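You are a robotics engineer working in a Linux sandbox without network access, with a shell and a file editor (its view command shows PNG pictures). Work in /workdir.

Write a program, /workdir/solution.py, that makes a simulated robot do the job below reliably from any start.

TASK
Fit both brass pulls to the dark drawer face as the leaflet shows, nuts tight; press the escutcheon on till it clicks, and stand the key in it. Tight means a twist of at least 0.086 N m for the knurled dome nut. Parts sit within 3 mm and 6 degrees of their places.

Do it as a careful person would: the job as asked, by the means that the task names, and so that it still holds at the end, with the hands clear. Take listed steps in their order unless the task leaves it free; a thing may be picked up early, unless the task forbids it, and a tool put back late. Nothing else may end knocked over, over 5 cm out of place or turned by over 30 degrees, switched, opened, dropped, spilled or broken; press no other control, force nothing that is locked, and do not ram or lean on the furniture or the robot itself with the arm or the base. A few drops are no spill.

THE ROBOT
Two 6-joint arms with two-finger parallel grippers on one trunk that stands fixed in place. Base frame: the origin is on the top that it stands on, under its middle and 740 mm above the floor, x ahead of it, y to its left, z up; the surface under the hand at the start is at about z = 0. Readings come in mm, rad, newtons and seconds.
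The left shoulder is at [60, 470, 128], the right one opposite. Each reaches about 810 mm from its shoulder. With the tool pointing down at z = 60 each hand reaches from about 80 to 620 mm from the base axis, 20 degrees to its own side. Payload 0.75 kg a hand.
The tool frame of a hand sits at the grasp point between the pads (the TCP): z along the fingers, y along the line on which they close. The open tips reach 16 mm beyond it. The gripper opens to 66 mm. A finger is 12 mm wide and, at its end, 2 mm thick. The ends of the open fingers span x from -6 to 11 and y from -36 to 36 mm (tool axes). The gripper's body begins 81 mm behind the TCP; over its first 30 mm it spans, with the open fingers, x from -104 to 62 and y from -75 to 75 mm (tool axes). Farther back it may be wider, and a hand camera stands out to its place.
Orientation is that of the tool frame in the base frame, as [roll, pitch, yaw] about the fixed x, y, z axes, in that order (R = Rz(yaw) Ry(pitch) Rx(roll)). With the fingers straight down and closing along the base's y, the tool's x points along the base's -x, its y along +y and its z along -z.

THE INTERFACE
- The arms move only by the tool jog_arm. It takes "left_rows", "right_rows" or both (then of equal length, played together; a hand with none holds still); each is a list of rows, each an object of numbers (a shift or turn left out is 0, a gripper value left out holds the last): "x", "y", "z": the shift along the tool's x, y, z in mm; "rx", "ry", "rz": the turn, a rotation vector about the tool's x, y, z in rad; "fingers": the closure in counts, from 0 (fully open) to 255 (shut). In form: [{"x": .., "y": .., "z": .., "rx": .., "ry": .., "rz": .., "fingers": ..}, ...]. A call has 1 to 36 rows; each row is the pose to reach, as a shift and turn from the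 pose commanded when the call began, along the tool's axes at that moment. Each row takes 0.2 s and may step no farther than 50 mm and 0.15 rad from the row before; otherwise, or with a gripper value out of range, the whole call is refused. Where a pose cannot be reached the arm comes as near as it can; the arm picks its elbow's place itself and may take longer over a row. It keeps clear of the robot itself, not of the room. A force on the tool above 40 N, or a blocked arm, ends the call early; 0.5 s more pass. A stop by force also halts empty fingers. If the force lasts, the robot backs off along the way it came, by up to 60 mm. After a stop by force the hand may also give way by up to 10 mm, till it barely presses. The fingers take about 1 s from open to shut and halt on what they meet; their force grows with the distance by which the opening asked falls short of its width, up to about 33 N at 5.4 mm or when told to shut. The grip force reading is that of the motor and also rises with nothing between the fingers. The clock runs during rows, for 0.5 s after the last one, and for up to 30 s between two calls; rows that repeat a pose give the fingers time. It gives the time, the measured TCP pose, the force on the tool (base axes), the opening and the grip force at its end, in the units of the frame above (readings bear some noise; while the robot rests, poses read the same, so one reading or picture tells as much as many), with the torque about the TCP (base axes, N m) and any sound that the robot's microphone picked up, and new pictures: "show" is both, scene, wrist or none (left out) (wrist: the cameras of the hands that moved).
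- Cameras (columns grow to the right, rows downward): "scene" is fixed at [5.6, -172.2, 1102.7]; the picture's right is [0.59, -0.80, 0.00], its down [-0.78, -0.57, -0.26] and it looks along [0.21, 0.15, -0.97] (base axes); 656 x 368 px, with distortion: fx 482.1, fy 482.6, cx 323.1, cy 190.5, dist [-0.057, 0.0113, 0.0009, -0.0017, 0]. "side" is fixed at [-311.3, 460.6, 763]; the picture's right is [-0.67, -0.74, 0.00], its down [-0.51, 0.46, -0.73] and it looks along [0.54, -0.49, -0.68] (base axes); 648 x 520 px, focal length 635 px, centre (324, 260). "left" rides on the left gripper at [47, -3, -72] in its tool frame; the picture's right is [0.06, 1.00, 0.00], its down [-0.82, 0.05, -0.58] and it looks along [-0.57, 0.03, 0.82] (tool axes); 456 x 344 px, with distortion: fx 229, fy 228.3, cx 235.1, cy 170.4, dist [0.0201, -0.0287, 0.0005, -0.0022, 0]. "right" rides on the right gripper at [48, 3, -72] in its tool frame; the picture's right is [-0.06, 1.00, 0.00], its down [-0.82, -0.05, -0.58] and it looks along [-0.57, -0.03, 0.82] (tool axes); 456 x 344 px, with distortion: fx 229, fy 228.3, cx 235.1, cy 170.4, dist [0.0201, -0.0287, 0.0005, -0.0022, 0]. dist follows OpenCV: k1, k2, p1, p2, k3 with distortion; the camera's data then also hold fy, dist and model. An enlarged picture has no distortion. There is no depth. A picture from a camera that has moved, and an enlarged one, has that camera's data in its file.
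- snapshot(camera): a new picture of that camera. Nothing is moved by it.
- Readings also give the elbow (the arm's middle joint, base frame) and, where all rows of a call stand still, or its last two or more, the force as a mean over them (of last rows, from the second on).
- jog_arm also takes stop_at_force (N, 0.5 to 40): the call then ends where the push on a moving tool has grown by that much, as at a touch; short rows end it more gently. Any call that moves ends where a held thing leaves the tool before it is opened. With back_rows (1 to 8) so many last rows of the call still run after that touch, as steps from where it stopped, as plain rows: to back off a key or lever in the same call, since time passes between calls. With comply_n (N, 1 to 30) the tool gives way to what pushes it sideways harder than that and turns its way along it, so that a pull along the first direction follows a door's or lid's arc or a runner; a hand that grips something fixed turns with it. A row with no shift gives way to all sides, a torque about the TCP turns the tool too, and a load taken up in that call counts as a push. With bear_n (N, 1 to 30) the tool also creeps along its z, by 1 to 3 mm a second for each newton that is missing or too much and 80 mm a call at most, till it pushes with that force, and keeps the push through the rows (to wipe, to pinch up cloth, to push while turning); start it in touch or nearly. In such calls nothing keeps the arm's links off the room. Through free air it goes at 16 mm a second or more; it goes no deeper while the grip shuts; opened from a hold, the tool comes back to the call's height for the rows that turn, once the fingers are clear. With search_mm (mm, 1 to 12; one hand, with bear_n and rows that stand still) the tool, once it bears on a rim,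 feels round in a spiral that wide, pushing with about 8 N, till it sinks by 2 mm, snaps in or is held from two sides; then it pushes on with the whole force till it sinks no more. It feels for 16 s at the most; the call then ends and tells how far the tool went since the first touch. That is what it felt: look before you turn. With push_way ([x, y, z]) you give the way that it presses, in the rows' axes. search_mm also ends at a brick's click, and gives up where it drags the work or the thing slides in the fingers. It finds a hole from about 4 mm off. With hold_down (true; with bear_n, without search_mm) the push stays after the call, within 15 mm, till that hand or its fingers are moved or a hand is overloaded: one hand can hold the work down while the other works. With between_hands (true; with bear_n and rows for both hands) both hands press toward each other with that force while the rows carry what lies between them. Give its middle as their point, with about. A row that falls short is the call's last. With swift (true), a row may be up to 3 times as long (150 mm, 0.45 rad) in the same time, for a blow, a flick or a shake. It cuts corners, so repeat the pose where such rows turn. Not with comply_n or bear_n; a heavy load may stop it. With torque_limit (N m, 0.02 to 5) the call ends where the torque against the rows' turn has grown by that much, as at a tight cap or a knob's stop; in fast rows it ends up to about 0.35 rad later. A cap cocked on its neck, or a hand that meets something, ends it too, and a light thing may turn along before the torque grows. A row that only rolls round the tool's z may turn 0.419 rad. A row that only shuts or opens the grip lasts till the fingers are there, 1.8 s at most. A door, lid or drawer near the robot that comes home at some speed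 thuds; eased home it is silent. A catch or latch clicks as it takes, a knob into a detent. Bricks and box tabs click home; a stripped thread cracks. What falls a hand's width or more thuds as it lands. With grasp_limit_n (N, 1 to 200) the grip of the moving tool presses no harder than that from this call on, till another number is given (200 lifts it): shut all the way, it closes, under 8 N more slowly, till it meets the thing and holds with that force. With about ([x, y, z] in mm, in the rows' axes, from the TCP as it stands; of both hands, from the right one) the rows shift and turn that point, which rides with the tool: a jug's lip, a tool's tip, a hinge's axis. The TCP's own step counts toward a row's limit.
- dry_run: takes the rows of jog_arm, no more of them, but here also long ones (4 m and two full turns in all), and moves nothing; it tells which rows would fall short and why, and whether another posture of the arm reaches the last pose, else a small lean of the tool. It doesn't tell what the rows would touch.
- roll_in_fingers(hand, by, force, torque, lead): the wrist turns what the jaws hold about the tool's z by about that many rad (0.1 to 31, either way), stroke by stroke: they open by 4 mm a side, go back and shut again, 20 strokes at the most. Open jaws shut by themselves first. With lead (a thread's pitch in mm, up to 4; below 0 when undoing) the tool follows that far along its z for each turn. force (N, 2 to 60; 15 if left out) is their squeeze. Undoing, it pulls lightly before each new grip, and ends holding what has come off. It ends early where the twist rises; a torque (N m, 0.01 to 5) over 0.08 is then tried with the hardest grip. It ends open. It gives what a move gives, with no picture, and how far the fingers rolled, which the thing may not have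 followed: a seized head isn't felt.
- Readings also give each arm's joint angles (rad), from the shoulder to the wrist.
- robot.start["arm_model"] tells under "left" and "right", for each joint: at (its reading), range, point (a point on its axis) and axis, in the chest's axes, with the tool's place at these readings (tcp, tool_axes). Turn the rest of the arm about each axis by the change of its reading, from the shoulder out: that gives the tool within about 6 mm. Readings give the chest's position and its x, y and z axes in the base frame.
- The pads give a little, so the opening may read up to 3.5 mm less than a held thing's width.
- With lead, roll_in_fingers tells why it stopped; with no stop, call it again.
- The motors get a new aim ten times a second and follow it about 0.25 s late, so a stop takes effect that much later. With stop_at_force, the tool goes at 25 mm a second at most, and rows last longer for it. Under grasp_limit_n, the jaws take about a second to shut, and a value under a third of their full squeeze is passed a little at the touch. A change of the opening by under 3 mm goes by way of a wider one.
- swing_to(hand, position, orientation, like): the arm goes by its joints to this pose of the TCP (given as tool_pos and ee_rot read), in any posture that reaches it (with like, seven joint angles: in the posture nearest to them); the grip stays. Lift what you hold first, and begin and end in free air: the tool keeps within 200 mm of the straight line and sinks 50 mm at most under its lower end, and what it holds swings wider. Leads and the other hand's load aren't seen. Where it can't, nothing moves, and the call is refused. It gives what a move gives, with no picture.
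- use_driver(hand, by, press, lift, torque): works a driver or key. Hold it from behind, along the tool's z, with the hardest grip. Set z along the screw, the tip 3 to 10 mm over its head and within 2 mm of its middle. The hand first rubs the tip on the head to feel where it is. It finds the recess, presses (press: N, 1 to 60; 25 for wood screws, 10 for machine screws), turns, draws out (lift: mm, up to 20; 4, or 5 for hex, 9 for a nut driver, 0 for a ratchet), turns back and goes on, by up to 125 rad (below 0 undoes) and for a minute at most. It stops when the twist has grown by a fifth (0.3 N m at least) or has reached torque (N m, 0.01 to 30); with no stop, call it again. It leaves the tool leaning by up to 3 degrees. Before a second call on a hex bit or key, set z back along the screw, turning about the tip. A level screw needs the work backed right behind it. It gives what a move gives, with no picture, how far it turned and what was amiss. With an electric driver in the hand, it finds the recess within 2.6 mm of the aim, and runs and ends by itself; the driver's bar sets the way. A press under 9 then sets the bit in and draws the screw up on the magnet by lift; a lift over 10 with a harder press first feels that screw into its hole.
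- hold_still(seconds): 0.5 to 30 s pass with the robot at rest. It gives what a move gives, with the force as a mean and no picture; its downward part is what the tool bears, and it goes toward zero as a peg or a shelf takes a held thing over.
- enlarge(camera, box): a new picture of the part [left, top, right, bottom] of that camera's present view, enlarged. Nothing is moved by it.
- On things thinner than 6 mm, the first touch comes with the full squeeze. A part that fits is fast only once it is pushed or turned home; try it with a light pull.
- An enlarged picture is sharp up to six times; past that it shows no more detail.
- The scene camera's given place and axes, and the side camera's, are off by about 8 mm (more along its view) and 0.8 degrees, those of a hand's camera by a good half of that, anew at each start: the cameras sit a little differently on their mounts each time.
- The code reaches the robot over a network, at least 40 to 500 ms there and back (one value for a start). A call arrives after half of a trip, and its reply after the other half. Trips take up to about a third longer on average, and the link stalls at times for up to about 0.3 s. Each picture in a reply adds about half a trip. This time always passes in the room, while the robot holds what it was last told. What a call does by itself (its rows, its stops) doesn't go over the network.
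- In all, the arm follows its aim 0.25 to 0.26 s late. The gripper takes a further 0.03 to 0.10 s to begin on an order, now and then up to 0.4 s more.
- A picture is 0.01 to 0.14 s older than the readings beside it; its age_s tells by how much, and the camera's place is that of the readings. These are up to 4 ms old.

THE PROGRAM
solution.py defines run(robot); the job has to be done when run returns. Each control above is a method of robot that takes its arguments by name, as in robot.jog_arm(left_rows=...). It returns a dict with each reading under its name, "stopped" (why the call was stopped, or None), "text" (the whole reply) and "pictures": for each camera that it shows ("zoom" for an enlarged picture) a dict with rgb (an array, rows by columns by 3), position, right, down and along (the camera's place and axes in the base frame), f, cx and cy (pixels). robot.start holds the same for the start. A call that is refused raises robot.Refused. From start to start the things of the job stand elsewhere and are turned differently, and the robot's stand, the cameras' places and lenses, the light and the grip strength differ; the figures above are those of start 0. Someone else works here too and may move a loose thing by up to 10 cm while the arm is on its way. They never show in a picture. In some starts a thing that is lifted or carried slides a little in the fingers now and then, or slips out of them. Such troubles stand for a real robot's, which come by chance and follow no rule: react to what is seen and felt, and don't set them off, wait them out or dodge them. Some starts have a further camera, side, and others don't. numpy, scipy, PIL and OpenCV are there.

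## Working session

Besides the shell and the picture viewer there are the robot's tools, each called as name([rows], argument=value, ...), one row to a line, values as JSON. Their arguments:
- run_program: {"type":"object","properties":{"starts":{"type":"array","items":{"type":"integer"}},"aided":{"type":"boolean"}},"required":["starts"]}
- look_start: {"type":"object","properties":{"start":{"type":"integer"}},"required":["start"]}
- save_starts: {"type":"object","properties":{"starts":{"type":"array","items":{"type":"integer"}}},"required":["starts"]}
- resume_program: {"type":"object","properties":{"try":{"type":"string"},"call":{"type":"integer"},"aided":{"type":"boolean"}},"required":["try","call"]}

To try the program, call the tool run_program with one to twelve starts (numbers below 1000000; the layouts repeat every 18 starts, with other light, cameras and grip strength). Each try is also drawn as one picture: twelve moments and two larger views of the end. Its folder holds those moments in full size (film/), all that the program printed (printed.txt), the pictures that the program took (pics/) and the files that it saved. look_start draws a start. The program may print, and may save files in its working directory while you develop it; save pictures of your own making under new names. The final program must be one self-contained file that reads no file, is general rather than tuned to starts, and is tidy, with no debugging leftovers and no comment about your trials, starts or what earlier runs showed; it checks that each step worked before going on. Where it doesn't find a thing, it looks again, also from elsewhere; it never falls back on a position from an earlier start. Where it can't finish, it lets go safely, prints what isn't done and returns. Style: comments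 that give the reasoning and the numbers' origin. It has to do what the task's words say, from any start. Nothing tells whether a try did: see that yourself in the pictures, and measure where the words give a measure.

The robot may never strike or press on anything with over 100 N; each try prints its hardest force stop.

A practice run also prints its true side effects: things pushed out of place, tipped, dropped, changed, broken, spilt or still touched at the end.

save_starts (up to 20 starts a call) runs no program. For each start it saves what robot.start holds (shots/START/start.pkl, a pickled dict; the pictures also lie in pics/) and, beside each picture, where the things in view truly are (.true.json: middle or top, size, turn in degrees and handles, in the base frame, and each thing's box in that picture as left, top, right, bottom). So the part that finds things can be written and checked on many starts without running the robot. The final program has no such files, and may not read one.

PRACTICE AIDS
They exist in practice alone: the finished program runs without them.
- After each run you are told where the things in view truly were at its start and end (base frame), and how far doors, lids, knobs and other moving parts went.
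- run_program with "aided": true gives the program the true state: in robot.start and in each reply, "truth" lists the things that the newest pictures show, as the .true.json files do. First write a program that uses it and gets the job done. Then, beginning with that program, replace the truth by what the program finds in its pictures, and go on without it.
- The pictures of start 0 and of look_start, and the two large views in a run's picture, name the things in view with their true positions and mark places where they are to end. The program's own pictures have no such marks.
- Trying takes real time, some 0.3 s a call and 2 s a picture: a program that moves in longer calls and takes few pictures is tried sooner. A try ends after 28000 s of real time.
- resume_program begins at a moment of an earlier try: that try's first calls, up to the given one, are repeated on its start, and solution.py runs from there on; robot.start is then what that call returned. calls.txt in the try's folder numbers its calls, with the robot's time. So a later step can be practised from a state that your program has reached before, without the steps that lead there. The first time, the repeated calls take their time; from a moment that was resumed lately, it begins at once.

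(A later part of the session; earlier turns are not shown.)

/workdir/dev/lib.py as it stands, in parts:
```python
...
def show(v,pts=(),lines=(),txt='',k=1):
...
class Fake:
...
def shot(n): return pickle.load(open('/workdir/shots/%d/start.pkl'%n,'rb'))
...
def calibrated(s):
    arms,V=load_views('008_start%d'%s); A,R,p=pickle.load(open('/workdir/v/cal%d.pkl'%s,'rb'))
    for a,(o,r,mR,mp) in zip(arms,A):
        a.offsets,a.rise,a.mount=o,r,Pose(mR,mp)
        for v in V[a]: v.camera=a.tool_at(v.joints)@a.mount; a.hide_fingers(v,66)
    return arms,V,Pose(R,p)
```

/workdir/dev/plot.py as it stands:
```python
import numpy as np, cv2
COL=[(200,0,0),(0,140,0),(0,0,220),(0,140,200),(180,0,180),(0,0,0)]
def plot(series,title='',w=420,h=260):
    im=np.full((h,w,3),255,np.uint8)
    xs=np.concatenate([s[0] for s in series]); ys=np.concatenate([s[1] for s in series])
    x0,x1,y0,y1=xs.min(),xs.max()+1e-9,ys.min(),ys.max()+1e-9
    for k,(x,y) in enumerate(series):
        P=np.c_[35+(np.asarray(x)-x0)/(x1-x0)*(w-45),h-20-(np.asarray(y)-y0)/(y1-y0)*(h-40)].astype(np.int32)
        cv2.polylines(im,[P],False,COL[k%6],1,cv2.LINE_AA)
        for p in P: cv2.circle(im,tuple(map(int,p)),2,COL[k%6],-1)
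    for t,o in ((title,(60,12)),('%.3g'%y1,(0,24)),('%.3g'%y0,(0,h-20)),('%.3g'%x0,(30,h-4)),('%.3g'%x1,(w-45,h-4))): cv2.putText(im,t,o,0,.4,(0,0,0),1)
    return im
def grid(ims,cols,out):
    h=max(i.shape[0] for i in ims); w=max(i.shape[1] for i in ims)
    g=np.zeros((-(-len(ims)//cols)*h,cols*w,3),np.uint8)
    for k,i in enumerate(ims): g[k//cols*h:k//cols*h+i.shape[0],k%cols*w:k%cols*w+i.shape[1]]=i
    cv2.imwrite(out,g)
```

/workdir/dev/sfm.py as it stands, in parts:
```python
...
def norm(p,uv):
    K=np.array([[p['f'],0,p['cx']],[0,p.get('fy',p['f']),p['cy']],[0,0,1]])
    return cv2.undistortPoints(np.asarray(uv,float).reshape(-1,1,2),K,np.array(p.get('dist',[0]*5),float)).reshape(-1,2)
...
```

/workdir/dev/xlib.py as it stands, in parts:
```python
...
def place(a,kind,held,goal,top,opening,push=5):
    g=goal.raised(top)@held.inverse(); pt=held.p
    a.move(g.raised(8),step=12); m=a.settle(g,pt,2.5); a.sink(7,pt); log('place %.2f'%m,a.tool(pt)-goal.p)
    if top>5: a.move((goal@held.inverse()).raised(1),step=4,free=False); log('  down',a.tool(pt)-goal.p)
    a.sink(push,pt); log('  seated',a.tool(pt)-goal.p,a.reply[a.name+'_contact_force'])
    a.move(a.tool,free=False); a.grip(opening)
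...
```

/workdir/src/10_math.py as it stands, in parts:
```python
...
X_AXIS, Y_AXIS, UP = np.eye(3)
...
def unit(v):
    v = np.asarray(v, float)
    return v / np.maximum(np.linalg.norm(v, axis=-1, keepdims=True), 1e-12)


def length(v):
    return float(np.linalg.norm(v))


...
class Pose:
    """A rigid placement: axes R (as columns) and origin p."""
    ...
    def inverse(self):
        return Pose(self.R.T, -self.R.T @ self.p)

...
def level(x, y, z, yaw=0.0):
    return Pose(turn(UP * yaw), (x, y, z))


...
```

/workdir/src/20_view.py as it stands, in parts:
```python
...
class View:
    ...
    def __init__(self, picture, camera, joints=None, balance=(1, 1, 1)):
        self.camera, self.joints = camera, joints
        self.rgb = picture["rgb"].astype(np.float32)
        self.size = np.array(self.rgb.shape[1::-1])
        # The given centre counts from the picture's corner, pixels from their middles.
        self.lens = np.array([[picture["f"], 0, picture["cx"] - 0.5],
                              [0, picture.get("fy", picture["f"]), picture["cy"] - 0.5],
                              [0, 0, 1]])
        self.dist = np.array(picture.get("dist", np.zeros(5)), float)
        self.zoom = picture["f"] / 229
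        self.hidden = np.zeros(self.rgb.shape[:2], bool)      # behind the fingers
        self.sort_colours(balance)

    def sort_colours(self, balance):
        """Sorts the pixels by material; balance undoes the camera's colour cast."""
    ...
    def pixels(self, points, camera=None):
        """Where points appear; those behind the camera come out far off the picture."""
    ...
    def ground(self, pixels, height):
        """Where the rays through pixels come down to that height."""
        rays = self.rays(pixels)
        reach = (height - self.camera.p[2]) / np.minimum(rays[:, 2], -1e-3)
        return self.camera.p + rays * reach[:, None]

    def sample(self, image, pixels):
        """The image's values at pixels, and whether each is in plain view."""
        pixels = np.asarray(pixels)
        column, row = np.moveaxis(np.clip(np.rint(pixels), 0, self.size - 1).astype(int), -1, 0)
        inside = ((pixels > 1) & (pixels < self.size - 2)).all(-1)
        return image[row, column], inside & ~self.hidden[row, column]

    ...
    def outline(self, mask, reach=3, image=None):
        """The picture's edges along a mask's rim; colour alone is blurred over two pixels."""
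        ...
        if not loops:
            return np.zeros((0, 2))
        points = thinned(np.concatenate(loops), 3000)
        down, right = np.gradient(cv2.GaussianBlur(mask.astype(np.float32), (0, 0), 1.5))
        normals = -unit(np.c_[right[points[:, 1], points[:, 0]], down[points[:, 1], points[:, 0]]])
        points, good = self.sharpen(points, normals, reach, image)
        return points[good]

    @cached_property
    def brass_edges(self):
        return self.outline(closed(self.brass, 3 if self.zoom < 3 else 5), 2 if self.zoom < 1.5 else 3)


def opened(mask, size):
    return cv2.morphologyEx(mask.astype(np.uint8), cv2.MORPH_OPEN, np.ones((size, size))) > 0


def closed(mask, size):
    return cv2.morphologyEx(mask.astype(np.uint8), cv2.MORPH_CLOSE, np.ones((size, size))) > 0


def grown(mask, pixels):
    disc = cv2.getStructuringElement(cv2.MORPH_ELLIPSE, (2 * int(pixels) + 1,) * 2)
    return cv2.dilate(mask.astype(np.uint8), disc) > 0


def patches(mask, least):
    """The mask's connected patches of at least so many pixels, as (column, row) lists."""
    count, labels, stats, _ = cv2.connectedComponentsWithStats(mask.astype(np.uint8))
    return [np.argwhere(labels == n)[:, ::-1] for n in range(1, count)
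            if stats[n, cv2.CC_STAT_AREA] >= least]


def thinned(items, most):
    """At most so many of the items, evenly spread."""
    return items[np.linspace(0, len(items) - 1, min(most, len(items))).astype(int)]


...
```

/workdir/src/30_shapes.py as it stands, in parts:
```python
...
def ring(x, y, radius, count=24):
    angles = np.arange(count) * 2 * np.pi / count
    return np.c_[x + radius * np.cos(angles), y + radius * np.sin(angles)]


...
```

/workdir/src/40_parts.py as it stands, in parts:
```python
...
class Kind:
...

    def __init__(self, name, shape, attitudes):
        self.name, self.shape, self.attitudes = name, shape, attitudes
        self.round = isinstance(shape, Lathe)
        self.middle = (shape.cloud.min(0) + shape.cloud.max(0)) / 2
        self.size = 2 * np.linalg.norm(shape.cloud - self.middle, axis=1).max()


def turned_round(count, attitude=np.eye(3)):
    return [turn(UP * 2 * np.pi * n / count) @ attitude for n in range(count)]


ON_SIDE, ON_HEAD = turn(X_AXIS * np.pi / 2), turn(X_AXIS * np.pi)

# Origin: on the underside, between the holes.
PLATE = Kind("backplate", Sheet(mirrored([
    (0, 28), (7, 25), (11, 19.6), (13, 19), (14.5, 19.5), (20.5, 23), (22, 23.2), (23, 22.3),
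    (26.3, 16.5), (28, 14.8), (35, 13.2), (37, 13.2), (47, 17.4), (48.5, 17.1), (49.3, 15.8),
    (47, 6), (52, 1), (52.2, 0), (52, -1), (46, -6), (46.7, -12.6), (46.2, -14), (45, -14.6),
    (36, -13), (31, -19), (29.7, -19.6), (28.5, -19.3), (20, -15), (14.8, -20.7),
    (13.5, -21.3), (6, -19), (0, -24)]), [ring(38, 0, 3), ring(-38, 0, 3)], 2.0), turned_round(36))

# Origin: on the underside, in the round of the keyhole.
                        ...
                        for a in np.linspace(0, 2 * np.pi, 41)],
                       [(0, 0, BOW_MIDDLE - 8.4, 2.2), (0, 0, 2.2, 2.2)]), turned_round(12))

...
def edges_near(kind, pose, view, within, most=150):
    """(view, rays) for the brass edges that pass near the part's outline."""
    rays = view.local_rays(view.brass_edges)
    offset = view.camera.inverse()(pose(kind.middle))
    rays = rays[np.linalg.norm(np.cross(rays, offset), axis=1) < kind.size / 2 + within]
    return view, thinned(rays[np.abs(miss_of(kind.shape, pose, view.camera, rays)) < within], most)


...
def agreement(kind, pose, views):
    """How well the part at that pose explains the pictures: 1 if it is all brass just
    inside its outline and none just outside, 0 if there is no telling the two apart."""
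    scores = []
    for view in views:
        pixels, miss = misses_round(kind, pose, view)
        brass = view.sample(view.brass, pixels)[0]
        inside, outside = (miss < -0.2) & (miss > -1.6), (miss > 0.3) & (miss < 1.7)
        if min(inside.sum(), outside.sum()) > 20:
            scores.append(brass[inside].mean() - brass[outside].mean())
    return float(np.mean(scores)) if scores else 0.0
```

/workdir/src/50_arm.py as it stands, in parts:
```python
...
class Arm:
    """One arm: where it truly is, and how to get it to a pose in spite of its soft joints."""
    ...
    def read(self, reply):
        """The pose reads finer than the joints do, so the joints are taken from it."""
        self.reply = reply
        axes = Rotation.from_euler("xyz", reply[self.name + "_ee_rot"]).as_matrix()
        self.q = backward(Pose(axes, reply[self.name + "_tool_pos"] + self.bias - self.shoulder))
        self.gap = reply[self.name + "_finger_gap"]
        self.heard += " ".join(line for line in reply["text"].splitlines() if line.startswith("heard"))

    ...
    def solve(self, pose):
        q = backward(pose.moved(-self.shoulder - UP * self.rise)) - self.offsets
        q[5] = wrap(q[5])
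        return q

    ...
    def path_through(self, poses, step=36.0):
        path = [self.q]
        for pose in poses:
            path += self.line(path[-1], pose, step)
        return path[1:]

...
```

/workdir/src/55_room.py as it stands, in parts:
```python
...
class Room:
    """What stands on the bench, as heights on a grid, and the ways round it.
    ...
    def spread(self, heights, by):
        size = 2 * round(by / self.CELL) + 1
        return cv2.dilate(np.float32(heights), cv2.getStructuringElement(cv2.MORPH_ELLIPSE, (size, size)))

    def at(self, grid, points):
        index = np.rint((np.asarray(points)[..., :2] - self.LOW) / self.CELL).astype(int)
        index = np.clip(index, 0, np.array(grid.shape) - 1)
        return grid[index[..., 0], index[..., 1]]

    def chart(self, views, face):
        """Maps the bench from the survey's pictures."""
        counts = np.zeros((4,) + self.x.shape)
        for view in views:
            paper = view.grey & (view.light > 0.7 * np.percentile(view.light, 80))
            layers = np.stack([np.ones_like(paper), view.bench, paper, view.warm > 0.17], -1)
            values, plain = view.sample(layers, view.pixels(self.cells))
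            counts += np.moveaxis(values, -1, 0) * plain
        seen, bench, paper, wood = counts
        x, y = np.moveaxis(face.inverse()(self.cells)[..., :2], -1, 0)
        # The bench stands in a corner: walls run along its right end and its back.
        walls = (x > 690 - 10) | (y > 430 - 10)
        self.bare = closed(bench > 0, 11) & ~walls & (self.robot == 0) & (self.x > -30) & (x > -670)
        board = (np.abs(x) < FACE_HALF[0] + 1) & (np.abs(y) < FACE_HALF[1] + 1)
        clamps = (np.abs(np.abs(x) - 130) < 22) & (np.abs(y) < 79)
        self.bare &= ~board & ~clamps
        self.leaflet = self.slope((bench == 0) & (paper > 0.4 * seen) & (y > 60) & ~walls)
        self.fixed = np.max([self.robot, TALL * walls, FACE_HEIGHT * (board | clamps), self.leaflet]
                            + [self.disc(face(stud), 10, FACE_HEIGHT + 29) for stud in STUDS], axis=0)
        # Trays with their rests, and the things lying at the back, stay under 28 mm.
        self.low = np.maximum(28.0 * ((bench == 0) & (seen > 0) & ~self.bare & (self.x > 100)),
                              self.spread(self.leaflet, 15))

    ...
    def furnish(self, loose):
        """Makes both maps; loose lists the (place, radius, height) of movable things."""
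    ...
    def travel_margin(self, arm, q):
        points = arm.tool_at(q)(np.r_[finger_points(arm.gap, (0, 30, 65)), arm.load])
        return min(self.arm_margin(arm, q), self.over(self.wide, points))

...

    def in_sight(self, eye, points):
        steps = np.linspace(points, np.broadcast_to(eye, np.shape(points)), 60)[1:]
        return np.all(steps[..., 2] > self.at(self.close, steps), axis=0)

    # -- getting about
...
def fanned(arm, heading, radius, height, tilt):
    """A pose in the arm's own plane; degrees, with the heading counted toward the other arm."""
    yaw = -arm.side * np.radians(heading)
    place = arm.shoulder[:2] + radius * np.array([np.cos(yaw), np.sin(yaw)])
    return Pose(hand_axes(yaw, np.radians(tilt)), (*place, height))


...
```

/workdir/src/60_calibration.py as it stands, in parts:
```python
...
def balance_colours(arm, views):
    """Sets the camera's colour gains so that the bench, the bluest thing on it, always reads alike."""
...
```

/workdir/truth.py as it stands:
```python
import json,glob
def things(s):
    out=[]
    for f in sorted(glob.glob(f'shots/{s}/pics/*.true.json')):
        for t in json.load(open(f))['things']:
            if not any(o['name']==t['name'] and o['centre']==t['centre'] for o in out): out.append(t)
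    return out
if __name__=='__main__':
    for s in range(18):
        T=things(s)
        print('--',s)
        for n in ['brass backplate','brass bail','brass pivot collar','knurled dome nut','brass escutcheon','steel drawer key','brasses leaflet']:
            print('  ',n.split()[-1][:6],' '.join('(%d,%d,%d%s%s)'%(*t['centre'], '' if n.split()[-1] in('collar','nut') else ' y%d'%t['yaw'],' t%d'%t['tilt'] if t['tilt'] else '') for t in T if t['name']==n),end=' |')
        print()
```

View /workdir/v/a.png

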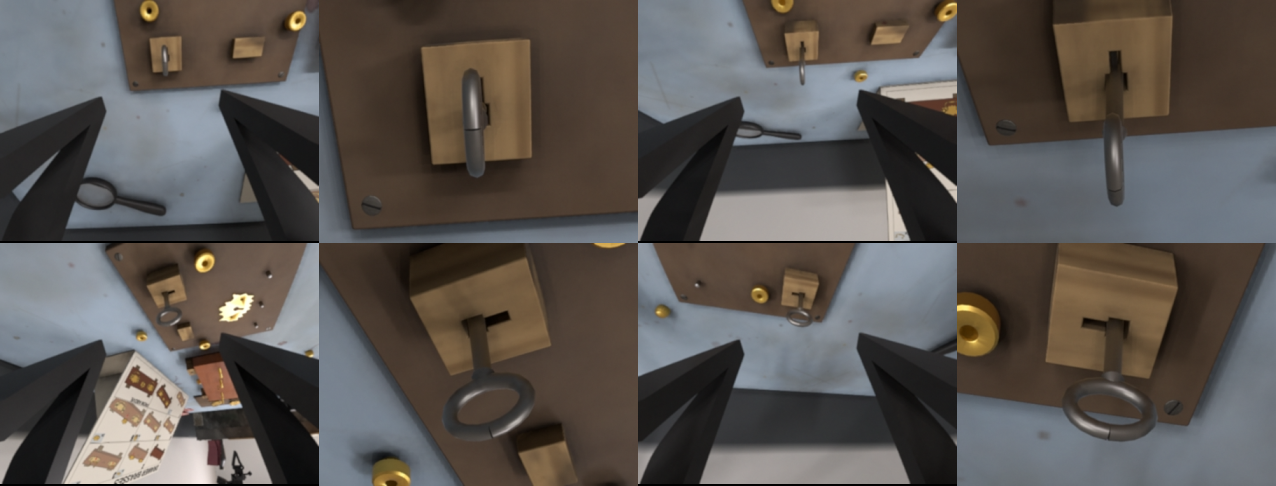

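```bash
cd /workdir && cut -c1-190 runs/009_start0/log.txt | head -42; cut -c1-190 runs/009_start10/log.txt; cut -c1-190 runs/009_start7/log.txt | head -22; head -c 1500 runs/009_start10/printed.txt
```

```text
[9 15] located backplate [263.72 269.73  20.92] y-90.8 t0.9 0.97
[16 27] pick err [-0.77  0.83 -0.92]
[17 28]  shut gap 48.9 force 33.0 err [-0.79  0.62 -1.11]
[20 31]  inhand backplate moved [-0.16 -0.75  0.76] [ 1.45 -0.04 -0.02] at [ 2.56 -1.95 12.79] agree 0.95 gap 48.9
[22 34]  inhand backplate moved [-0.11  0.03  0.14] [-0.16  0.2   0.01] at [ 2.67 -1.93 12.65] agree 0.93 gap 48.9
[33 47] probe [0. 0.] settle 0.56 in 8 [ 0.35 -0.74  2.  ] -> [-0.64  0.41 -8.95] -> [ -0.55   0.47 -16.53] F [-1.2, 3.8, 6.1]
[37 51]  inhand backplate moved [-0.04 -0.01 -0.01] [-0.01  0.07 -0.02] at [ 2.71 -1.94 12.66] agree 0.91 gap 48.9
[43 59] probe [-0.5   0.86] settle 0.15 in 3 [-0.2   0.58  2.4 ] -> [-0.83  0.65 -5.57] -> [ -0.76   0.4  -15.42] F [-1.6, 5.9, 0.7]
[47 62]  inhand backplate moved [0.01 0.02 0.01] [0.06 0.23 0.01] at [ 2.7  -1.92 12.65] agree 0.92 gap 48.9
[56 73] probe [-0.74 -1.31] settle 0.12 in 6 [-0.71 -1.56  2.27] -> [-0.76 -0.75 -6.41] -> [ -0.57   0.13 -16.39] F [1.5, -2.0, 0.9]
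[60 77]  inhand backplate moved [ 0. -0.  0.] [-0.05  0.01  0.01] at [ 2.7  -1.92 12.65] agree 0.91 gap 48.9
[67 86] probe [2.   0.03] settle 0.18 in 4 [ 1.99 -0.31  1.91] -> [ 2.5  -0.8  -0.18] -> [ 2.76 -1.27 -0.25] F [-1.8, 2.8, 11.5]
[71 88]  inhand backplate moved [0.01 0.04 0.01] [0.07 0.1  0.03] at [ 2.68 -1.89 12.64] agree 0.92 gap 48.9
[81 100] place 1.85 [-0.59 -0.89 17.97]
[82 102]   down [ 0.49 -0.56  3.82]
[83 103]   seated [ 0.59 -0.63  3.82] [-5.0, 8.7, 5.5]
[92 113] located bail [164.81 180.76   3.8 ] y115.2 t4.5 0.56
[100 127] pick err [-0.38  0.17 -0.37]
[101 128]  shut gap 6.9 force 32.8 err [-0.06  0.3  -0.39]
[104 131]  inhand bail moved [ 0.89 -0.07 -0.12] [0.91 2.08 0.15] at [  3.68 -37.79  15.25] agree 0.94 gap 6.9
[104 131] bail True
[106 137]  inhand bail moved [0.21 0.41 0.19] [ 0.29  0.6  -0.13] at [  3.89 -38.21  15.09] agree 0.61 gap 6.9
[113 146] place 0.19 [0.54 0.81 1.43]
[114 147]   seated [ 0.66  0.21 -0.26] [-1.0, 1.8, 5.1]
[124 165] located collar [ 233.74 -111.29    1.97] y0.0 t0.0 0.63
[131 174] pick err [0.03 0.67 0.  ]
[132 176]  shut gap 16.2 force 32.9 err [ 0.37  1.17 -0.11]
[135 179]  inhand collar moved [ 0.04  0.57 -1.26] [-0.06  1.36  0.  ] at [ 1.96 -0.06 22.76] agree 0.86 gap 16.2
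[137 183]  inhand collar moved [-0.06 -0.03  0.15] [-0.13  0.13 -0.  ] at [ 2.02 -0.08 22.61] agree -0.30 gap 16.2
[143 191] place 0.28 [ 0.64 -0.09 17.36]
[144 193]   down [0.53 2.88 4.83]
[145 194]   seated [0.38 3.26 0.55] [-3.3, -4.5, 0.7]
[154 204] located nut [ 183.03 -108.47    2.04] y-0.0 t0.0 0.58
[164 217] pick err [-0.36  1.06  0.17]
[165 218]  shut gap 13.7 force 32.9 err [-0.24 -1.68 -0.74]
[168 221]  inhand nut moved [ 0.62  0.74 -0.02] [-0.22 -0.45  0.  ] at [-0.98 -0.32 16.88] agree 0.95 gap 13.7
[170 226]  inhand nut moved [ 0.04 -0.13  0.14] [-0.63  0.15  0.  ] at [-1.02 -0.45 16.73] agree -0.20 gap 13.7
[173 230] nut on [ 0.    0.02 -1.21]
[174 247] 3, 0.06, -0.01] | left_finger_gap: 17.9 | left_gripper_force: 0.0 | left_joint angles: [0.269, -0.096, 0.0, 1.639, -0.042, 1.599, 0.009] | left_elbow: [89.2, 458.5, 433.0] | right_
[174 247] [ 0.93 -1.48 -0.23] [ 1.04  0.62  1.18 -0.02  1.39  0.01]
[176 249] , 0.02] | left_finger_gap: 17.9 | left_gripper_force: 0.1 | left_joint angles: [0.269, -0.096, 0.0, 1.639, -0.042, 1.599, 0.009] | left_elbow: [89.2, 458.5, 433.0] | right_tool_pos
[176 249] [ 0.73 -1.61 -0.58] [ 1.04  0.62  1.18 -0.02  1.39  0.01]
[9 14] located escutcheon [ 295.76 -275.75   12.5 ] y-124.4 t1.4 0.95
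[17 28] pick err [0.76 1.36 0.67]
[18 29]  shut gap 36.6 force 27.4 err [ 0.07 -0.02 -0.44]
[21 33]  inhand escutcheon moved [-2.17  0.49 -0.07] [ 0.61  0.52 -0.3 ] at [ 2.6   1.36 16.01] agree 0.95 gap 36.6
[23 36]  inhand escutcheon moved [-0.14  0.05 -0.25] [ 0.04 -0.08  0.08] at [ 2.45  1.32 16.27] agree 0.93 gap 36.6
[31 47] probe [0. 0.] settle 0.24 in 5 [0.16 0.2  3.04] -> [-0.77 -0.65 -2.13] -> [-0.77 -0.55 -2.13] F [-2.3, -3.2, 7.5]
[35 50]  inhand escutcheon moved [-0.01  0.08  0.44] [-0.37  0.18 -0.05] at [ 2.44  1.23 15.83] agree 0.93 gap 36.6
[46 64] probe [-0.5   0.86] settle 0.05 in 8 [-0.24  1.29  3.34] -> [-0.97  0.64 -2.43] -> [-0.01  1.25 -5.84] F [-3.1, -6.3, 3.9]
[50 67]  inhand escutcheon moved [ 0.06 -0.07  0.08] [-0.7   0.33 -0.02] at [ 2.5   1.3  15.75] agree 0.93 gap 36.6
[61 81] probe [-0.74 -1.31] settle 0.56 in 8 [-0.62 -0.46  2.01] -> [-1.43 -1.67 -1.46] -> [-1.34 -1.5  -1.47] F [-5.4, -9.4, 5.1]
[65 84]  inhand escutcheon moved [-0.08 -0.    0.03] [0.39 0.33 0.11] at [ 2.41  1.3  15.71] agree 0.92 gap 36.6
[75 96] place 0.69 [0.44 0.62 2.43]
[76 97]   down [0.31 0.79 2.14]
[77 99]   seated [0.08 0.73 0.04] [-6.0, -10.4, 2.9]
[91 117] press 2 [-0.03  1.5   2.76] [-1.2, 0.2, 2.9] 
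[92 118] press 0 [0.23 1.16 0.13] [0.6, 4.8, 2.8] 
[93 119] press -3 [0.31 1.41 0.06] [3.7, 7.0, 9.2] 
[94 121] press -6 [0.32 1.34 0.07] [-3.9, -4.9, 6.5] 
[95 122] press -10 [0.33 1.6  0.1 ] [-3.6, -4.7, 11.1] 
[96 124] press -15 [ 0.58  2.14 -0.  ] [-0.6, 0.2, 17.7] 
[97 126] press -20 [ 0.57  2.29 -0.02] [-5.9, -10.3, 20.0] 
[98 129] press -30 [ 0.62  2.66 -0.01] [-8.6, -13.6, 28.0] 
[9 17] located collar [ 211.52 -171.25    2.18] y0.0 t0.0 0.55
[19 32] pick err [0.71 1.7  1.36]
[20 33]  shut gap 16.7 force 20.8 err [0.56 1.71 1.37]
[23 36]  inhand collar moved [ 0.31  1.51 -1.49] [ 0.09  1.14 -0.  ] at [ 2.41 -0.24 24.35] agree 0.74 gap 16.7
[25 41]  inhand collar moved [ 0.23  0.08 -0.21] [ 0.23 -0.75 -0.  ] at [ 2.18 -0.16 24.57] agree 0.66 gap 16.7
[32 52] probe [0. 0.] settle 0.20 in 4 [0.17 0.35 1.14] -> [-0.19  0.07 -5.08] -> [ -0.59   0.02 -14.46] F [-0.2, -0.9, 1.3]
[36 56]  inhand collar moved [ 0.14 -0.07 -0.27] [ 0.15 -0.25 -0.  ] at [ 2.04 -0.23 24.84] agree 0.65 gap 16.7
[46 71] probe [-0.3   0.52] settle 0.25 in 7 [0.37 1.15 3.84] -> [-0.41  0.75 -2.16] -> [ -0.49   0.47 -10.65] F [-0.4, -0.5, 2.1]
[50 75]  inhand collar moved [ 0.13  0.12 -0.18] [ 0.15 -0.08 -0.  ] at [ 1.9  -0.11 25.02] agree 0.65 gap 16.7
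[58 87] probe [-0.49 -0.87] settle 0.26 in 5 [-0.32 -0.49  3.5 ] -> [-1.39 -1.51 -2.5 ] -> [ -0.24  -3.9  -10.34] F [-1.8, -3.7, 5.5]
[62 91]  inhand collar moved [ 0.08 -0.35  2.77] [-0.31 -2.44 -0.  ] at [ 1.82 -0.48 22.25] agree 0.99 gap 15.8
[69 102] probe [1.5  0.03] settle 0.15 in 4 [1.99 0.43 3.98] -> [ 1.31 -0.26 -3.31] -> [ 1.74  0.18 -3.47] F [-3.2, -5.2, 16.7]
[73 106]  inhand collar moved [-0.26  0.02  0.74] [ 0.08 -0.64  0.  ] at [ 2.11 -0.46 21.52] agree 0.99 gap 15.8
[84 121] probe [-1.04  1.71] settle 0.45 in 8 [-1.01  2.42  2.43] -> [-2.48  3.13 -5.55] -> [-2.51  3.44 -6.29] F [-4.4, -5.1, 17.1]
[88 125]  inhand collar moved [0.03 0.1  1.36] [ 0.02 -1.1   0.  ] at [ 2.15 -0.37 20.16] agree 0.99 gap 15.8
[98 139] place 0.18 [-0.22  0.73 19.21]
[99 141]   down [1.56 3.73 7.12]
[100 142]   seated [1.66 3.73 7.12] [-1.7, -2.1, 7.5]
[109 154] located nut [ 192.82 -278.52    2.26] y0.0 t0.0 0.55
[125 175] pick err [-0.55 -0.34  0.45]
[126 177]  shut gap 13.4 force 20.2 err [ 0.32 -0.95 -0.05]
[129 180]  inhand nut moved [-0.27 -0.54  0.08] [-0.32 -0.45 -0.  ] at [-0.28 -0.22 17.07] agree 0.92 gap 13.4
Traceback (most recent call last):
  File "solution.py", line 1051, in run
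    R.move(g.raised(d),step=5,free=False); log('press',d,R.tool(tip)-g(tip),R.reply['right_contact_force'],R.reply['text'].split('chest')[-1][-150:].replace('\n','|') if 'click' in R.reply['text'] else '')
    ~~~~~~^^^^^^^^^^^^^^^^^^^^^^^^^^^^^^^
  File "solution.py", line 675, in move
    self.follow(path[1:], **options)
    ~~~~~~~~~~~^^^^^^^^^^^^^^^^^^^^^
  File "solution.py", line 950, in _follow_logged
    try: _follow(s, path, **kw)
         ~~~~~~~^^^^^^^^^^^^^^^
  File "solution.py", line 651, in follow
    self.send(aims[1:] + aims[-1:] * rest, **options)
    ~~~~~~~~~^^^^^^^^^^^^^^^^^^^^^^^^^^^^^^^^^^^^^^^^
  File "solution.py", line 634, in send
    raise Trouble(f"the {self.name} arm stopped: {self.reply['stopped']}")
<run_path>.Trouble: the right arm stopped: stopped in row 11 (right hand): the force on the tool passed its limit at 45 N (the readings are from after the stop); the commanded pose is now the measured one
```

```bash
cd /workdir && python - <<'E'
import re
p='src/20_view.py'; s=open(p).read()
old=s[s.index("    @cached_property\n    def brass_edges"):s.index("def opened(")]
new='''    @cached_property
    def steel(self):
        """Grey, less the thin grey seams where the bench's blue blurs into brown."""
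        return opened(self.grey, 1 + 2 * int(min(self.zoom, 2)))

    @cached_property
    def faint_brass(self):
        """Brass in a wide picture, where a wire is too thin to show its full colour."""
        stands_out = cv2.morphologyEx(self.yellow, cv2.MORPH_TOPHAT, np.ones((11, 11)))
        return self.brass | ((stands_out > 0.2) & (self.yellow > 0.1))

    def mask(self, metal):
        return self.brass if metal == "brass" else self.steel

    def edges(self, metal):
        if metal not in self.outlines:
            self.outlines[metal] = self.outline(closed(self.mask(metal), 3 if self.zoom < 3 else 5),
                                                2 if self.zoom < 1.5 else 3)
        return self.outlines[metal]


'''
s=s.replace(old,new).replace("        self.sort_colours(balance)\n\n    def sort","        self.outlines = {}\n        self.sort_colours(balance)\n\n    def sort",1)
open(p,'w').write(s)
p='src/60_calibration.py'; s=open(p).read(); s=s.replace('view.brass_edges','view.edges("brass")'); open(p,'w').write(s)
p='src/40_parts.py'; s=open(p).read()
s=s.replace('view.brass_edges','view.edges(kind.metal)').replace("view.sample(view.brass, pixels)","view.sample(view.mask(kind.metal), pixels)")
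s=s.replace('''    def __init__(self, name, shape, attitudes):
        self.name, self.shape, self.attitudes = name, shape, attitudes
''','''    def __init__(self, name, shape, attitudes, metal="brass"):
        self.name, self.shape, self.attitudes, self.metal = name, shape, attitudes, metal
''').replace("(0, 0, 2.2, 2.2)]), turned_round(12))",'(0, 0, 2.2, 2.2)]), turned_round(24)[:12], "steel")')
open(p,'w').write(s)
E
cat > src/65_finding.py <<'E'


# ---------------------------------------------------------------- finding parts

class Thing:
    """Something loose: at first only a patch of metal, after a close look a known part."""

    def __init__(self, metal, points):
        self.metal, self.points = metal, thinned(points, 200)
        centre, radius = cv2.minEnclosingCircle(np.float32(points[:, :2]))
        self.place, self.size = np.r_[centre, points[:, 2].mean()], 2 * radius
        self.height = 72.0 if metal == "steel" else 30.0
        self.kind = None

    def covers(self, other):
        """Whether most of the other lies within a centimetre of it, as parallax may put it."""
        gaps = np.linalg.norm(other.points[:, None, :2] - self.points[:, :2], axis=2).min(1)
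        return self.metal == other.metal and np.median(gaps) < 10


def metal_patches(view):
    """(metal, the height at which it is likely to lie, pixels) in a wide picture."""
    for patch in patches(closed(view.faint_brass & ~view.hidden, 3), 25):
        yield "brass", 10.0, patch
    # Steel is grey like paper and stains, but the key alone stands over brown wood.
    brown = cv2.blur(np.float32(view.brown), (15, 15))
    for patch in patches(view.steel & ~view.hidden & (brown > 0.3), 25):
        yield "steel", 55.0, patch


def sightings(views, room):
    """The loose things in the survey's pictures, each from its best picture."""
    found = []
    for view in views:
        border = grown(view.hidden, 3)
        border[:3] = border[-3:] = border[:, :3] = border[:, -3:] = True
        for metal, height, patch in metal_patches(view):
            thing = Thing(metal, view.ground(patch, height))
            steepness = -unit(thing.place - view.camera.p)[2]
            if (steepness > 0.55 and 8 < thing.size < 220 and room.at(room.open, thing.place)
                    and room.in_sight(view.camera.p, thing.place, room.fixed)):
                found.append((steepness - border[patch[:, 1], patch[:, 0]].any(), thing))
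    things = []
    for _, thing in sorted(found, key=lambda item: -item[0]):
        if not any(other.covers(thing) for other in things):
            things.append(thing)
    return things
E
python - <<'E'
p='/workdir/src/55_room.py'; s=open(p).read()
s=s.replace('''    def in_sight(self, eye, points):
        steps = np.linspace(points, np.broadcast_to(eye, np.shape(points)), 60)[1:]
        return np.all(steps[..., 2] > self.at(self.close, steps), axis=0)
''','''    def in_sight(self, eye, points, grid):
        steps = np.linspace(points, np.broadcast_to(eye, np.shape(points)), 60)[1:]
        return bool(np.all(steps[..., 2] > self.at(grid, steps)))
''').replace('''        # Trays with their rests''','''        # Where a loose part may lie: on the bench or a tray, within reach.
        self.open = (self.fixed == 0) & (self.x > -30) & (self.x < 600) & (x > -670)
        # Trays with their rests''')
open(p,'w').write(s)
E
cat > dev/t16.py <<'E'
from lib import *
from truth import things
ims=[]
for s in (0,7,10):
    arms,V,face=calibrated(s); S=[]
    for a in arms:
        W=[v for v in V[a] if v.what=='survey']; balance_colours(a,W); S+=W
    room=Room(arms); room.chart(S,face); room.furnish([]); T=things(s); print('--',s)
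    for t in sightings(S,room):
        n=min(T,key=lambda o:length(o['centre'][:2]-t.place[:2])); print(t.metal,t.place[:2].round(),'%.0f'%t.size,n['name'][-9:],'%.0f'%length(n['centre'][:2]-t.place[:2]),end=' | ')
    print()
    for v in S[2:5:2]:
        im=show(v); im[v.faint_brass]=(0,0,255); im[v.brass]=(0,255,255); ims.append(im)
grid(ims,3,'v/a.png')
E
python dev/t16.py
```

```text
-- 0
steel [ 377. -206.] 10  dome nut 119 | brass [ 184. -108.] 15  dome nut 3 | brass [182. 190.] 70 rass bail 3 | brass [ 194. -527.] 15  dome nut 3 | brass [ 235. -112.] 19 ot collar 4 | steel [515. 388.] 13 rk gloves 92 | brass [ 433. -376.] 20 ot collar 3 | brass [ 337. -319.] 23 ot collar 1 | steel [527. 442.] 8 rk gloves 116 | steel [ 362. -461.] 21 rawer key 5 | brass [269. 271.] 107 backplate 5 | brass [ 319. -474.] 21 ot collar 6 | brass [191. 345.] 70 rass bail 4 | brass [ 123. -167.] 16  dome nut 4 | steel [ 301. -320.] 53 ot collar 37 | brass [381. -91.] 18  dome nut 5 | steel [ 304. -292.] 42 ot collar 43 | steel [441. 298.] 13 backplate 119 | brass [343. 224.] 107 backplate 6 | brass [ 288. -385.] 50 scutcheon 2 | steel [ 452. -284.] 11 ot collar 91 | steel [434.  26.] 85  dome nut 126 | steel [426. -19.] 77  dome nut 83 | steel [ 267. -332.] 56 scutcheon 57 | steel [451. -26.] 65  dome nut 94 | 
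-- 7
steel [ 375. -208.] 9 ot collar 110 | brass [ 360. -355.] 56 scutcheon 5 | brass [ 213. -172.] 19 ot collar 2 | brass [ 310. -433.] 20 ot collar 7 | brass [  35. -329.] 15  dome nut 2 | steel [517. 383.] 13 backplate 185 | brass [167.  33.] 71 rass bail 2 | brass [ 194. -278.] 15  dome nut 2 | brass [ 470. -462.] 14  dome nut 7 | brass [ 289. -371.] 20 ot collar 6 | brass [ 536. -414.] 15  dome nut 9 | steel [539. 417.] 9 backplate 224 | steel [530. 439.] 18 backplate 233 | steel [ 358. -463.] 20 rawer key 8 | steel [445. 347.] 12 backplate 107 | steel [ 318. -321.] 15 scutcheon 52 | brass [ 391. -103.] 21 ot collar 4 | steel [ 297. -321.] 14 ot collar 47 | brass [375. 262.] 105 backplate 11 | steel [ 305. -294.] 35 ot collar 75 | steel [444. 305.] 48 backplate 83 | steel [ 253. -332.] 42 ot collar 55 | brass [196. 289.] 72 rass bail 7 | brass [276. 275.] 107 backplate 10 | steel [ 482. -292.] 14  dome nut 129 | steel [435.  35.] 84 ot collar 141 | steel [ 455. -131.] 11 ot collar 72 | steel [426. -12.] 78 ot collar 94 | steel [449. -41.] 21 ot collar 82 | steel [501. 342.] 13 backplate 150 | steel [388. 336.] 11 backplate 67 | 
-- 10
brass [348. 373.] 107 backplate 6 | brass [178.  61.] 71 rass bail 3 | brass [ 125. -290.] 15  dome nut 2 | steel [ 363. -354.] 17 rawer key 2 | brass [ 432. -182.] 19 ot collar 3 | steel [ 378. -157.] 11 ot collar 60 | brass [  74. -203.] 19 ot collar 3 | brass [ 355. -460.] 15  dome nut 3 | brass [175. 298.] 69 rass bail 7 | steel [507. 474.] 10 backplate 184 | brass [232.  -1.] 19 ot collar 2 | brass [133. -19.] 17  dome nut 1 | brass [ 299. -277.] 50 scutcheon 4 | steel [ 297. -203.] 16 scutcheon 77 | steel [213. 657.] 26 backplate 293 | steel [ 300. -231.] 63 scutcheon 49 | brass [ 408. -264.] 23 ot collar 8 | steel [ 237. -246.]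 19 scutcheon 68 | steel [ 217. -155.] 17 scutcheon 148 | steel [591. 315.] 14 backplate 244 | steel [464. -14.] 20  dome nut 85 | steel [449. 161.] 81 s leaflet 164 | brass [261. 371.] 108 backplate 9 | steel [ 212. -200.] 19 scutcheon 116 | brass [381. -37.] 22  dome nut 5 | 
```

View /workdir/v/a.png

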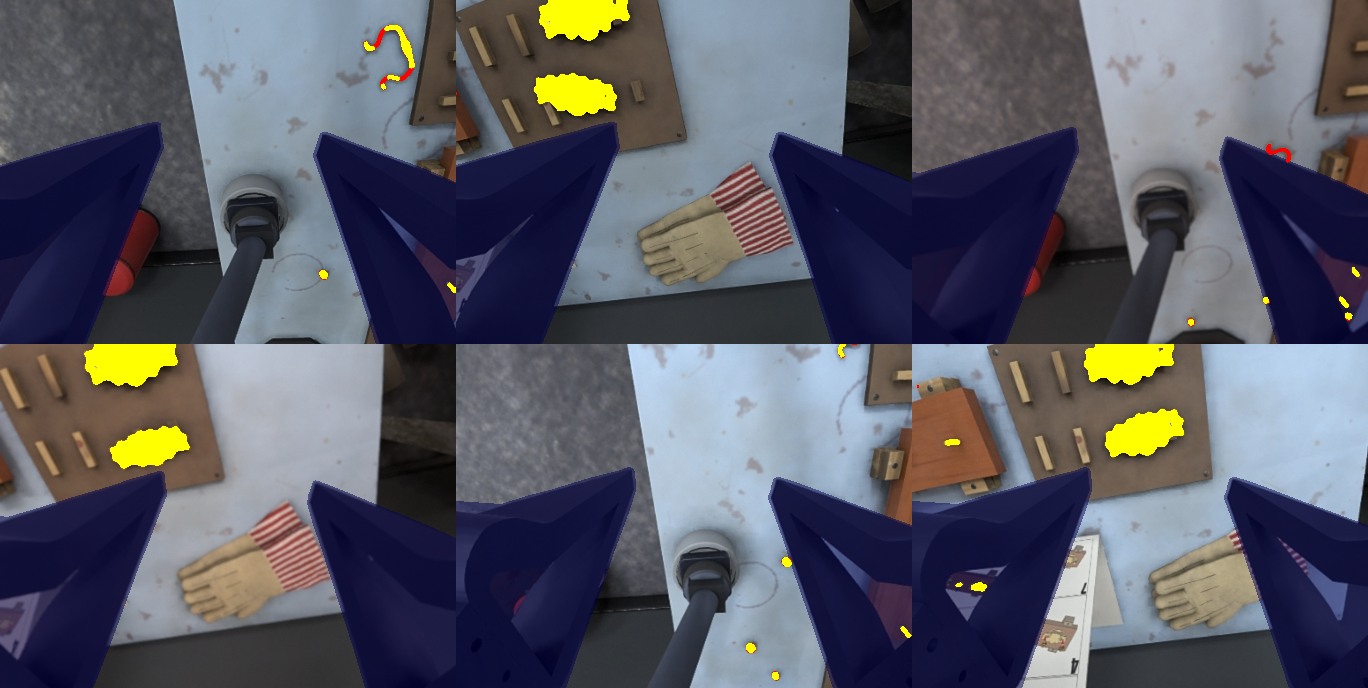

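```bash
cd /workdir && python - <<'E'
p='src/65_finding.py'; s=open(p).read()
old=s[s.index("    brown = cv2.blur("):s.index("def sightings")]
new='''    for patch in patches(view.steel & ~view.hidden, 25):
        around = thinned(patch, 100)[:, None] + ring(0, 0, 5, 8)
        brown, plain = view.sample(view.brown, around)
        beside = plain & ~view.sample(view.grey, around)[0]
        if len(patch) < 1000 and beside.any() and brown[beside].mean() > 0.8:
            yield "steel", 55.0, patch


'''
s=s.replace(old,new)
s+='''

def rough_poses(kind, views, place, count=3):
    """The likeliest (match, pose) of such a part near a place, from pictures side by side.

    Both pictures are laid on level planes, where they coincide at the part's own
    height, and its silhouettes are slid over them."""
    cell, silhouettes = kind.silhouettes
    slack = int(25 / cell)
    steps = np.arange(-slack - len(silhouettes[0]) // 2, slack + len(silhouettes[0]) // 2 + 1) * cell
    plane = np.stack(np.meshgrid(steps + place[0], steps + place[1], [0.0], indexing="ij"), -1)[:, :, 0]
    best = [(-1.0, None)] * len(silhouettes)
    for height in np.arange(max(place[2] - 15, 2), place[2] + 18, 4):
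        shown = [view.sample(view.mask(kind.metal), view.pixels(plane + UP * height)) for view in views]
        seen = sum(plain for _, plain in shown)
        laid = np.float32(sum((metal - 0.5) * plain for metal, plain in shown) / np.maximum(seen, 1))
        for n, (axes, silhouette) in enumerate(zip(kind.attitudes, silhouettes)):
            _, match, _, (column, row) = cv2.minMaxLoc(cv2.matchTemplate(laid, silhouette, cv2.TM_CCORR))
            if match > best[n][0]:
                middle = np.r_[place[:2] + (np.array([row, column]) - slack) * cell, height]
                best[n] = match, Pose(axes, middle - axes @ kind.middle)
    return sorted(best, key=lambda item: -item[0])[:count]
'''
open(p,'w').write(s)
p='src/40_parts.py'; s=open(p).read()
s=s.replace('''        self.size = 2 * np.linalg.norm(shape.cloud - self.middle, axis=1).max()
''','''        self.size = 2 * np.linalg.norm(shape.cloud - self.middle, axis=1).max()

    @cached_property
    def silhouettes(self):
        """(mm per cell, pattern per attitude) as seen from above. A pattern adds up to
        1 over a band inside the outline and to -1 over a band outside it."""
        cell = float(np.clip(self.size / 60, 0.5, 1.2))
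        half = int((self.size / 2 + 4) / cell)
        x, y = np.mgrid[-half:half + 1, -half:half + 1] * cell
        rays = unit(np.stack([x, y, np.full(x.shape, -2000.0)], -1)).reshape(-1, 3)
        patterns = []
        for axes in self.attitudes:
            miss = self.shape.miss(self.middle + 2000 * axes[2], rays @ axes).reshape(x.shape)
            inside, outside = (miss < 0) & (miss > -5), (miss > 1) & (miss < 4)
            patterns.append(np.float32(inside / inside.sum() - outside / outside.sum()))
        return cell, patterns
''')
open(p,'w').write(s)
E
python dev/t16.py | tr '|' '\n' | grep -v brass.\\[ ; cat > dev/t17.py <<'E'
from lib import *
from truth import things
SV=[(0,230,260,25),(75,230,260,25),(96,275,250,12),(60,320,240,12),(15,330,240,12),(8,450,235,10),(40,460,235,10),(70,450,225,10)]
st=shot(0); arms=[Arm(Fake(st),h) for h in('left','right')]; room=Room(arms)
a=arms[1]
for p in SV+[(5,300,240,0),(5,300,240,10)]: q=a.solve(fanned(a,*p)); print(p,q,'%.0f'%room.travel_margin(a,q))
for s in range(18):
    L=[t for t in things(s) if 'leaflet' in t['name']][0]; F=level(*L['centre'][:2],0,np.radians(L['yaw'])); c=F.inverse()(room.cells)
    room.wide=np.maximum(room.spread(room.robot,22),np.minimum((c[...,1]+96)*1.38,265)*(np.abs(c[...,0])<210)*(np.abs(c[...,1])<96))
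    st=shot(s); arms=[Arm(Fake(st),h) for h in('left','right')]; m=[]
    for a in arms:
        path=a.path_through([fanned(a,*p) for p in [(5,300,240,10)]+SV+[(5,300,240,10)]]); m.append(min(room.travel_margin(a,q) for q in path))
    print(s,np.round(m),end=' ')
E
python dev/t17.py
```

```text
-- 0
 steel [527. 442.] 8 rk gloves 116 
 steel [ 362. -461.] 21 rawer key 5 
 
-- 7
 steel [539. 417.] 9 backplate 224 
 steel [ 358. -463.] 20 rawer key 8 
 
-- 10
 steel [ 363. -354.] 17 rawer key 2 
 
(0, 230, 260, 25) [ 0.   -0.15  1.69  0.    2.03  0.  ] 205
(75, 230, 260, 25) [ 1.31 -0.15  1.69  0.    2.03  0.  ] 205
(96, 275, 250, 12) [ 1.68 -0.14  1.67 -0.    1.82  0.  ] 205
(60, 320, 240, 12) [1.05 0.01 1.54 0.   1.81 0.  ] 208
(15, 330, 240, 12) [0.26 0.04 1.5  0.   1.81 0.  ] 208
(8, 450, 235, 10) [0.14 0.48 0.87 0.   1.97 0.  ] 219
(40, 460, 235, 10) [0.7  0.54 0.78 0.   2.   0.  ] 219
(70, 450, 225, 10) [1.22 0.47 0.92 0.   1.93 0.  ] 209
(5, 300, 240, 0) [ 0.09 -0.2   1.75  0.    1.59  0.  ] 202
(5, 300, 240, 10) [ 0.09 -0.08  1.64 -0.    1.76  0.  ] 207
0 [-1642. -1642.] 1 [-1642. -1642.] 2 [-1642. -1642.] 3 [-1642. -1642.] 4 [-1642. -1642.] 5 [-1642. -1642.] 6 [-1642. -1642.] 7 [-1642. -1642.] 8 [-1642. -1642.] 9 [-1642. -1642.] 10 [-1642. -1642.] 11 [-1642. -1642.] 12 [-1642. -1642.] 13 [-1642. -1642.] 14 [-1642. -1642.] 15 [-1642. -1642.] 16 [-1642. -1642.] 17 [-1642. -1642.] 
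```

```bash
cd /workdir && sed -i 's/^SV=.*/SV=[(15,330,240,12),(8,450,235,10),(40,460,235,10),(68,450,225,10),(58,320,240,12),(75,230,260,25),(96,262,255,12),(0,230,260,25)]/' dev/t17.py && python dev/t17.py
```

```text
(15, 330, 240, 12) [0.26 0.04 1.5  0.   1.81 0.  ] 208
(8, 450, 235, 10) [0.14 0.48 0.87 0.   1.97 0.  ] 219
(40, 460, 235, 10) [0.7  0.54 0.78 0.   2.   0.  ] 219
(68, 450, 225, 10) [ 1.19  0.47  0.92 -0.    1.93  0.  ] 209
(58, 320, 240, 12) [1.01 0.01 1.54 0.   1.81 0.  ] 208
(75, 230, 260, 25) [ 1.31 -0.15  1.69  0.    2.03  0.  ] 205
(96, 262, 255, 12) [ 1.68 -0.18  1.7  -0.    1.84  0.  ] 203
(0, 230, 260, 25) [ 0.   -0.15  1.69  0.    2.03  0.  ] 205
(5, 300, 240, 0) [ 0.09 -0.2   1.75  0.    1.59  0.  ] 202
(5, 300, 240, 10) [ 0.09 -0.08  1.64 -0.    1.76  0.  ] 207
0 [182.  96.] 1 [118. 183.] 2 [42. 74.] 3 [183.  98.] 4 [129. 105.] 5 [99. 37.] 6 [61. 79.] 7 [182. 140.] 8 [ 99. 132.] 9 [ 36. 111.] 10 [140. 182.] 11 [108. 182.] 12 [ 60. 182.] 13 [183. 159.] 14 [150. 149.] 15 [161. 109.] 16 [ 35. 183.] 17 [101.  55.] 
```

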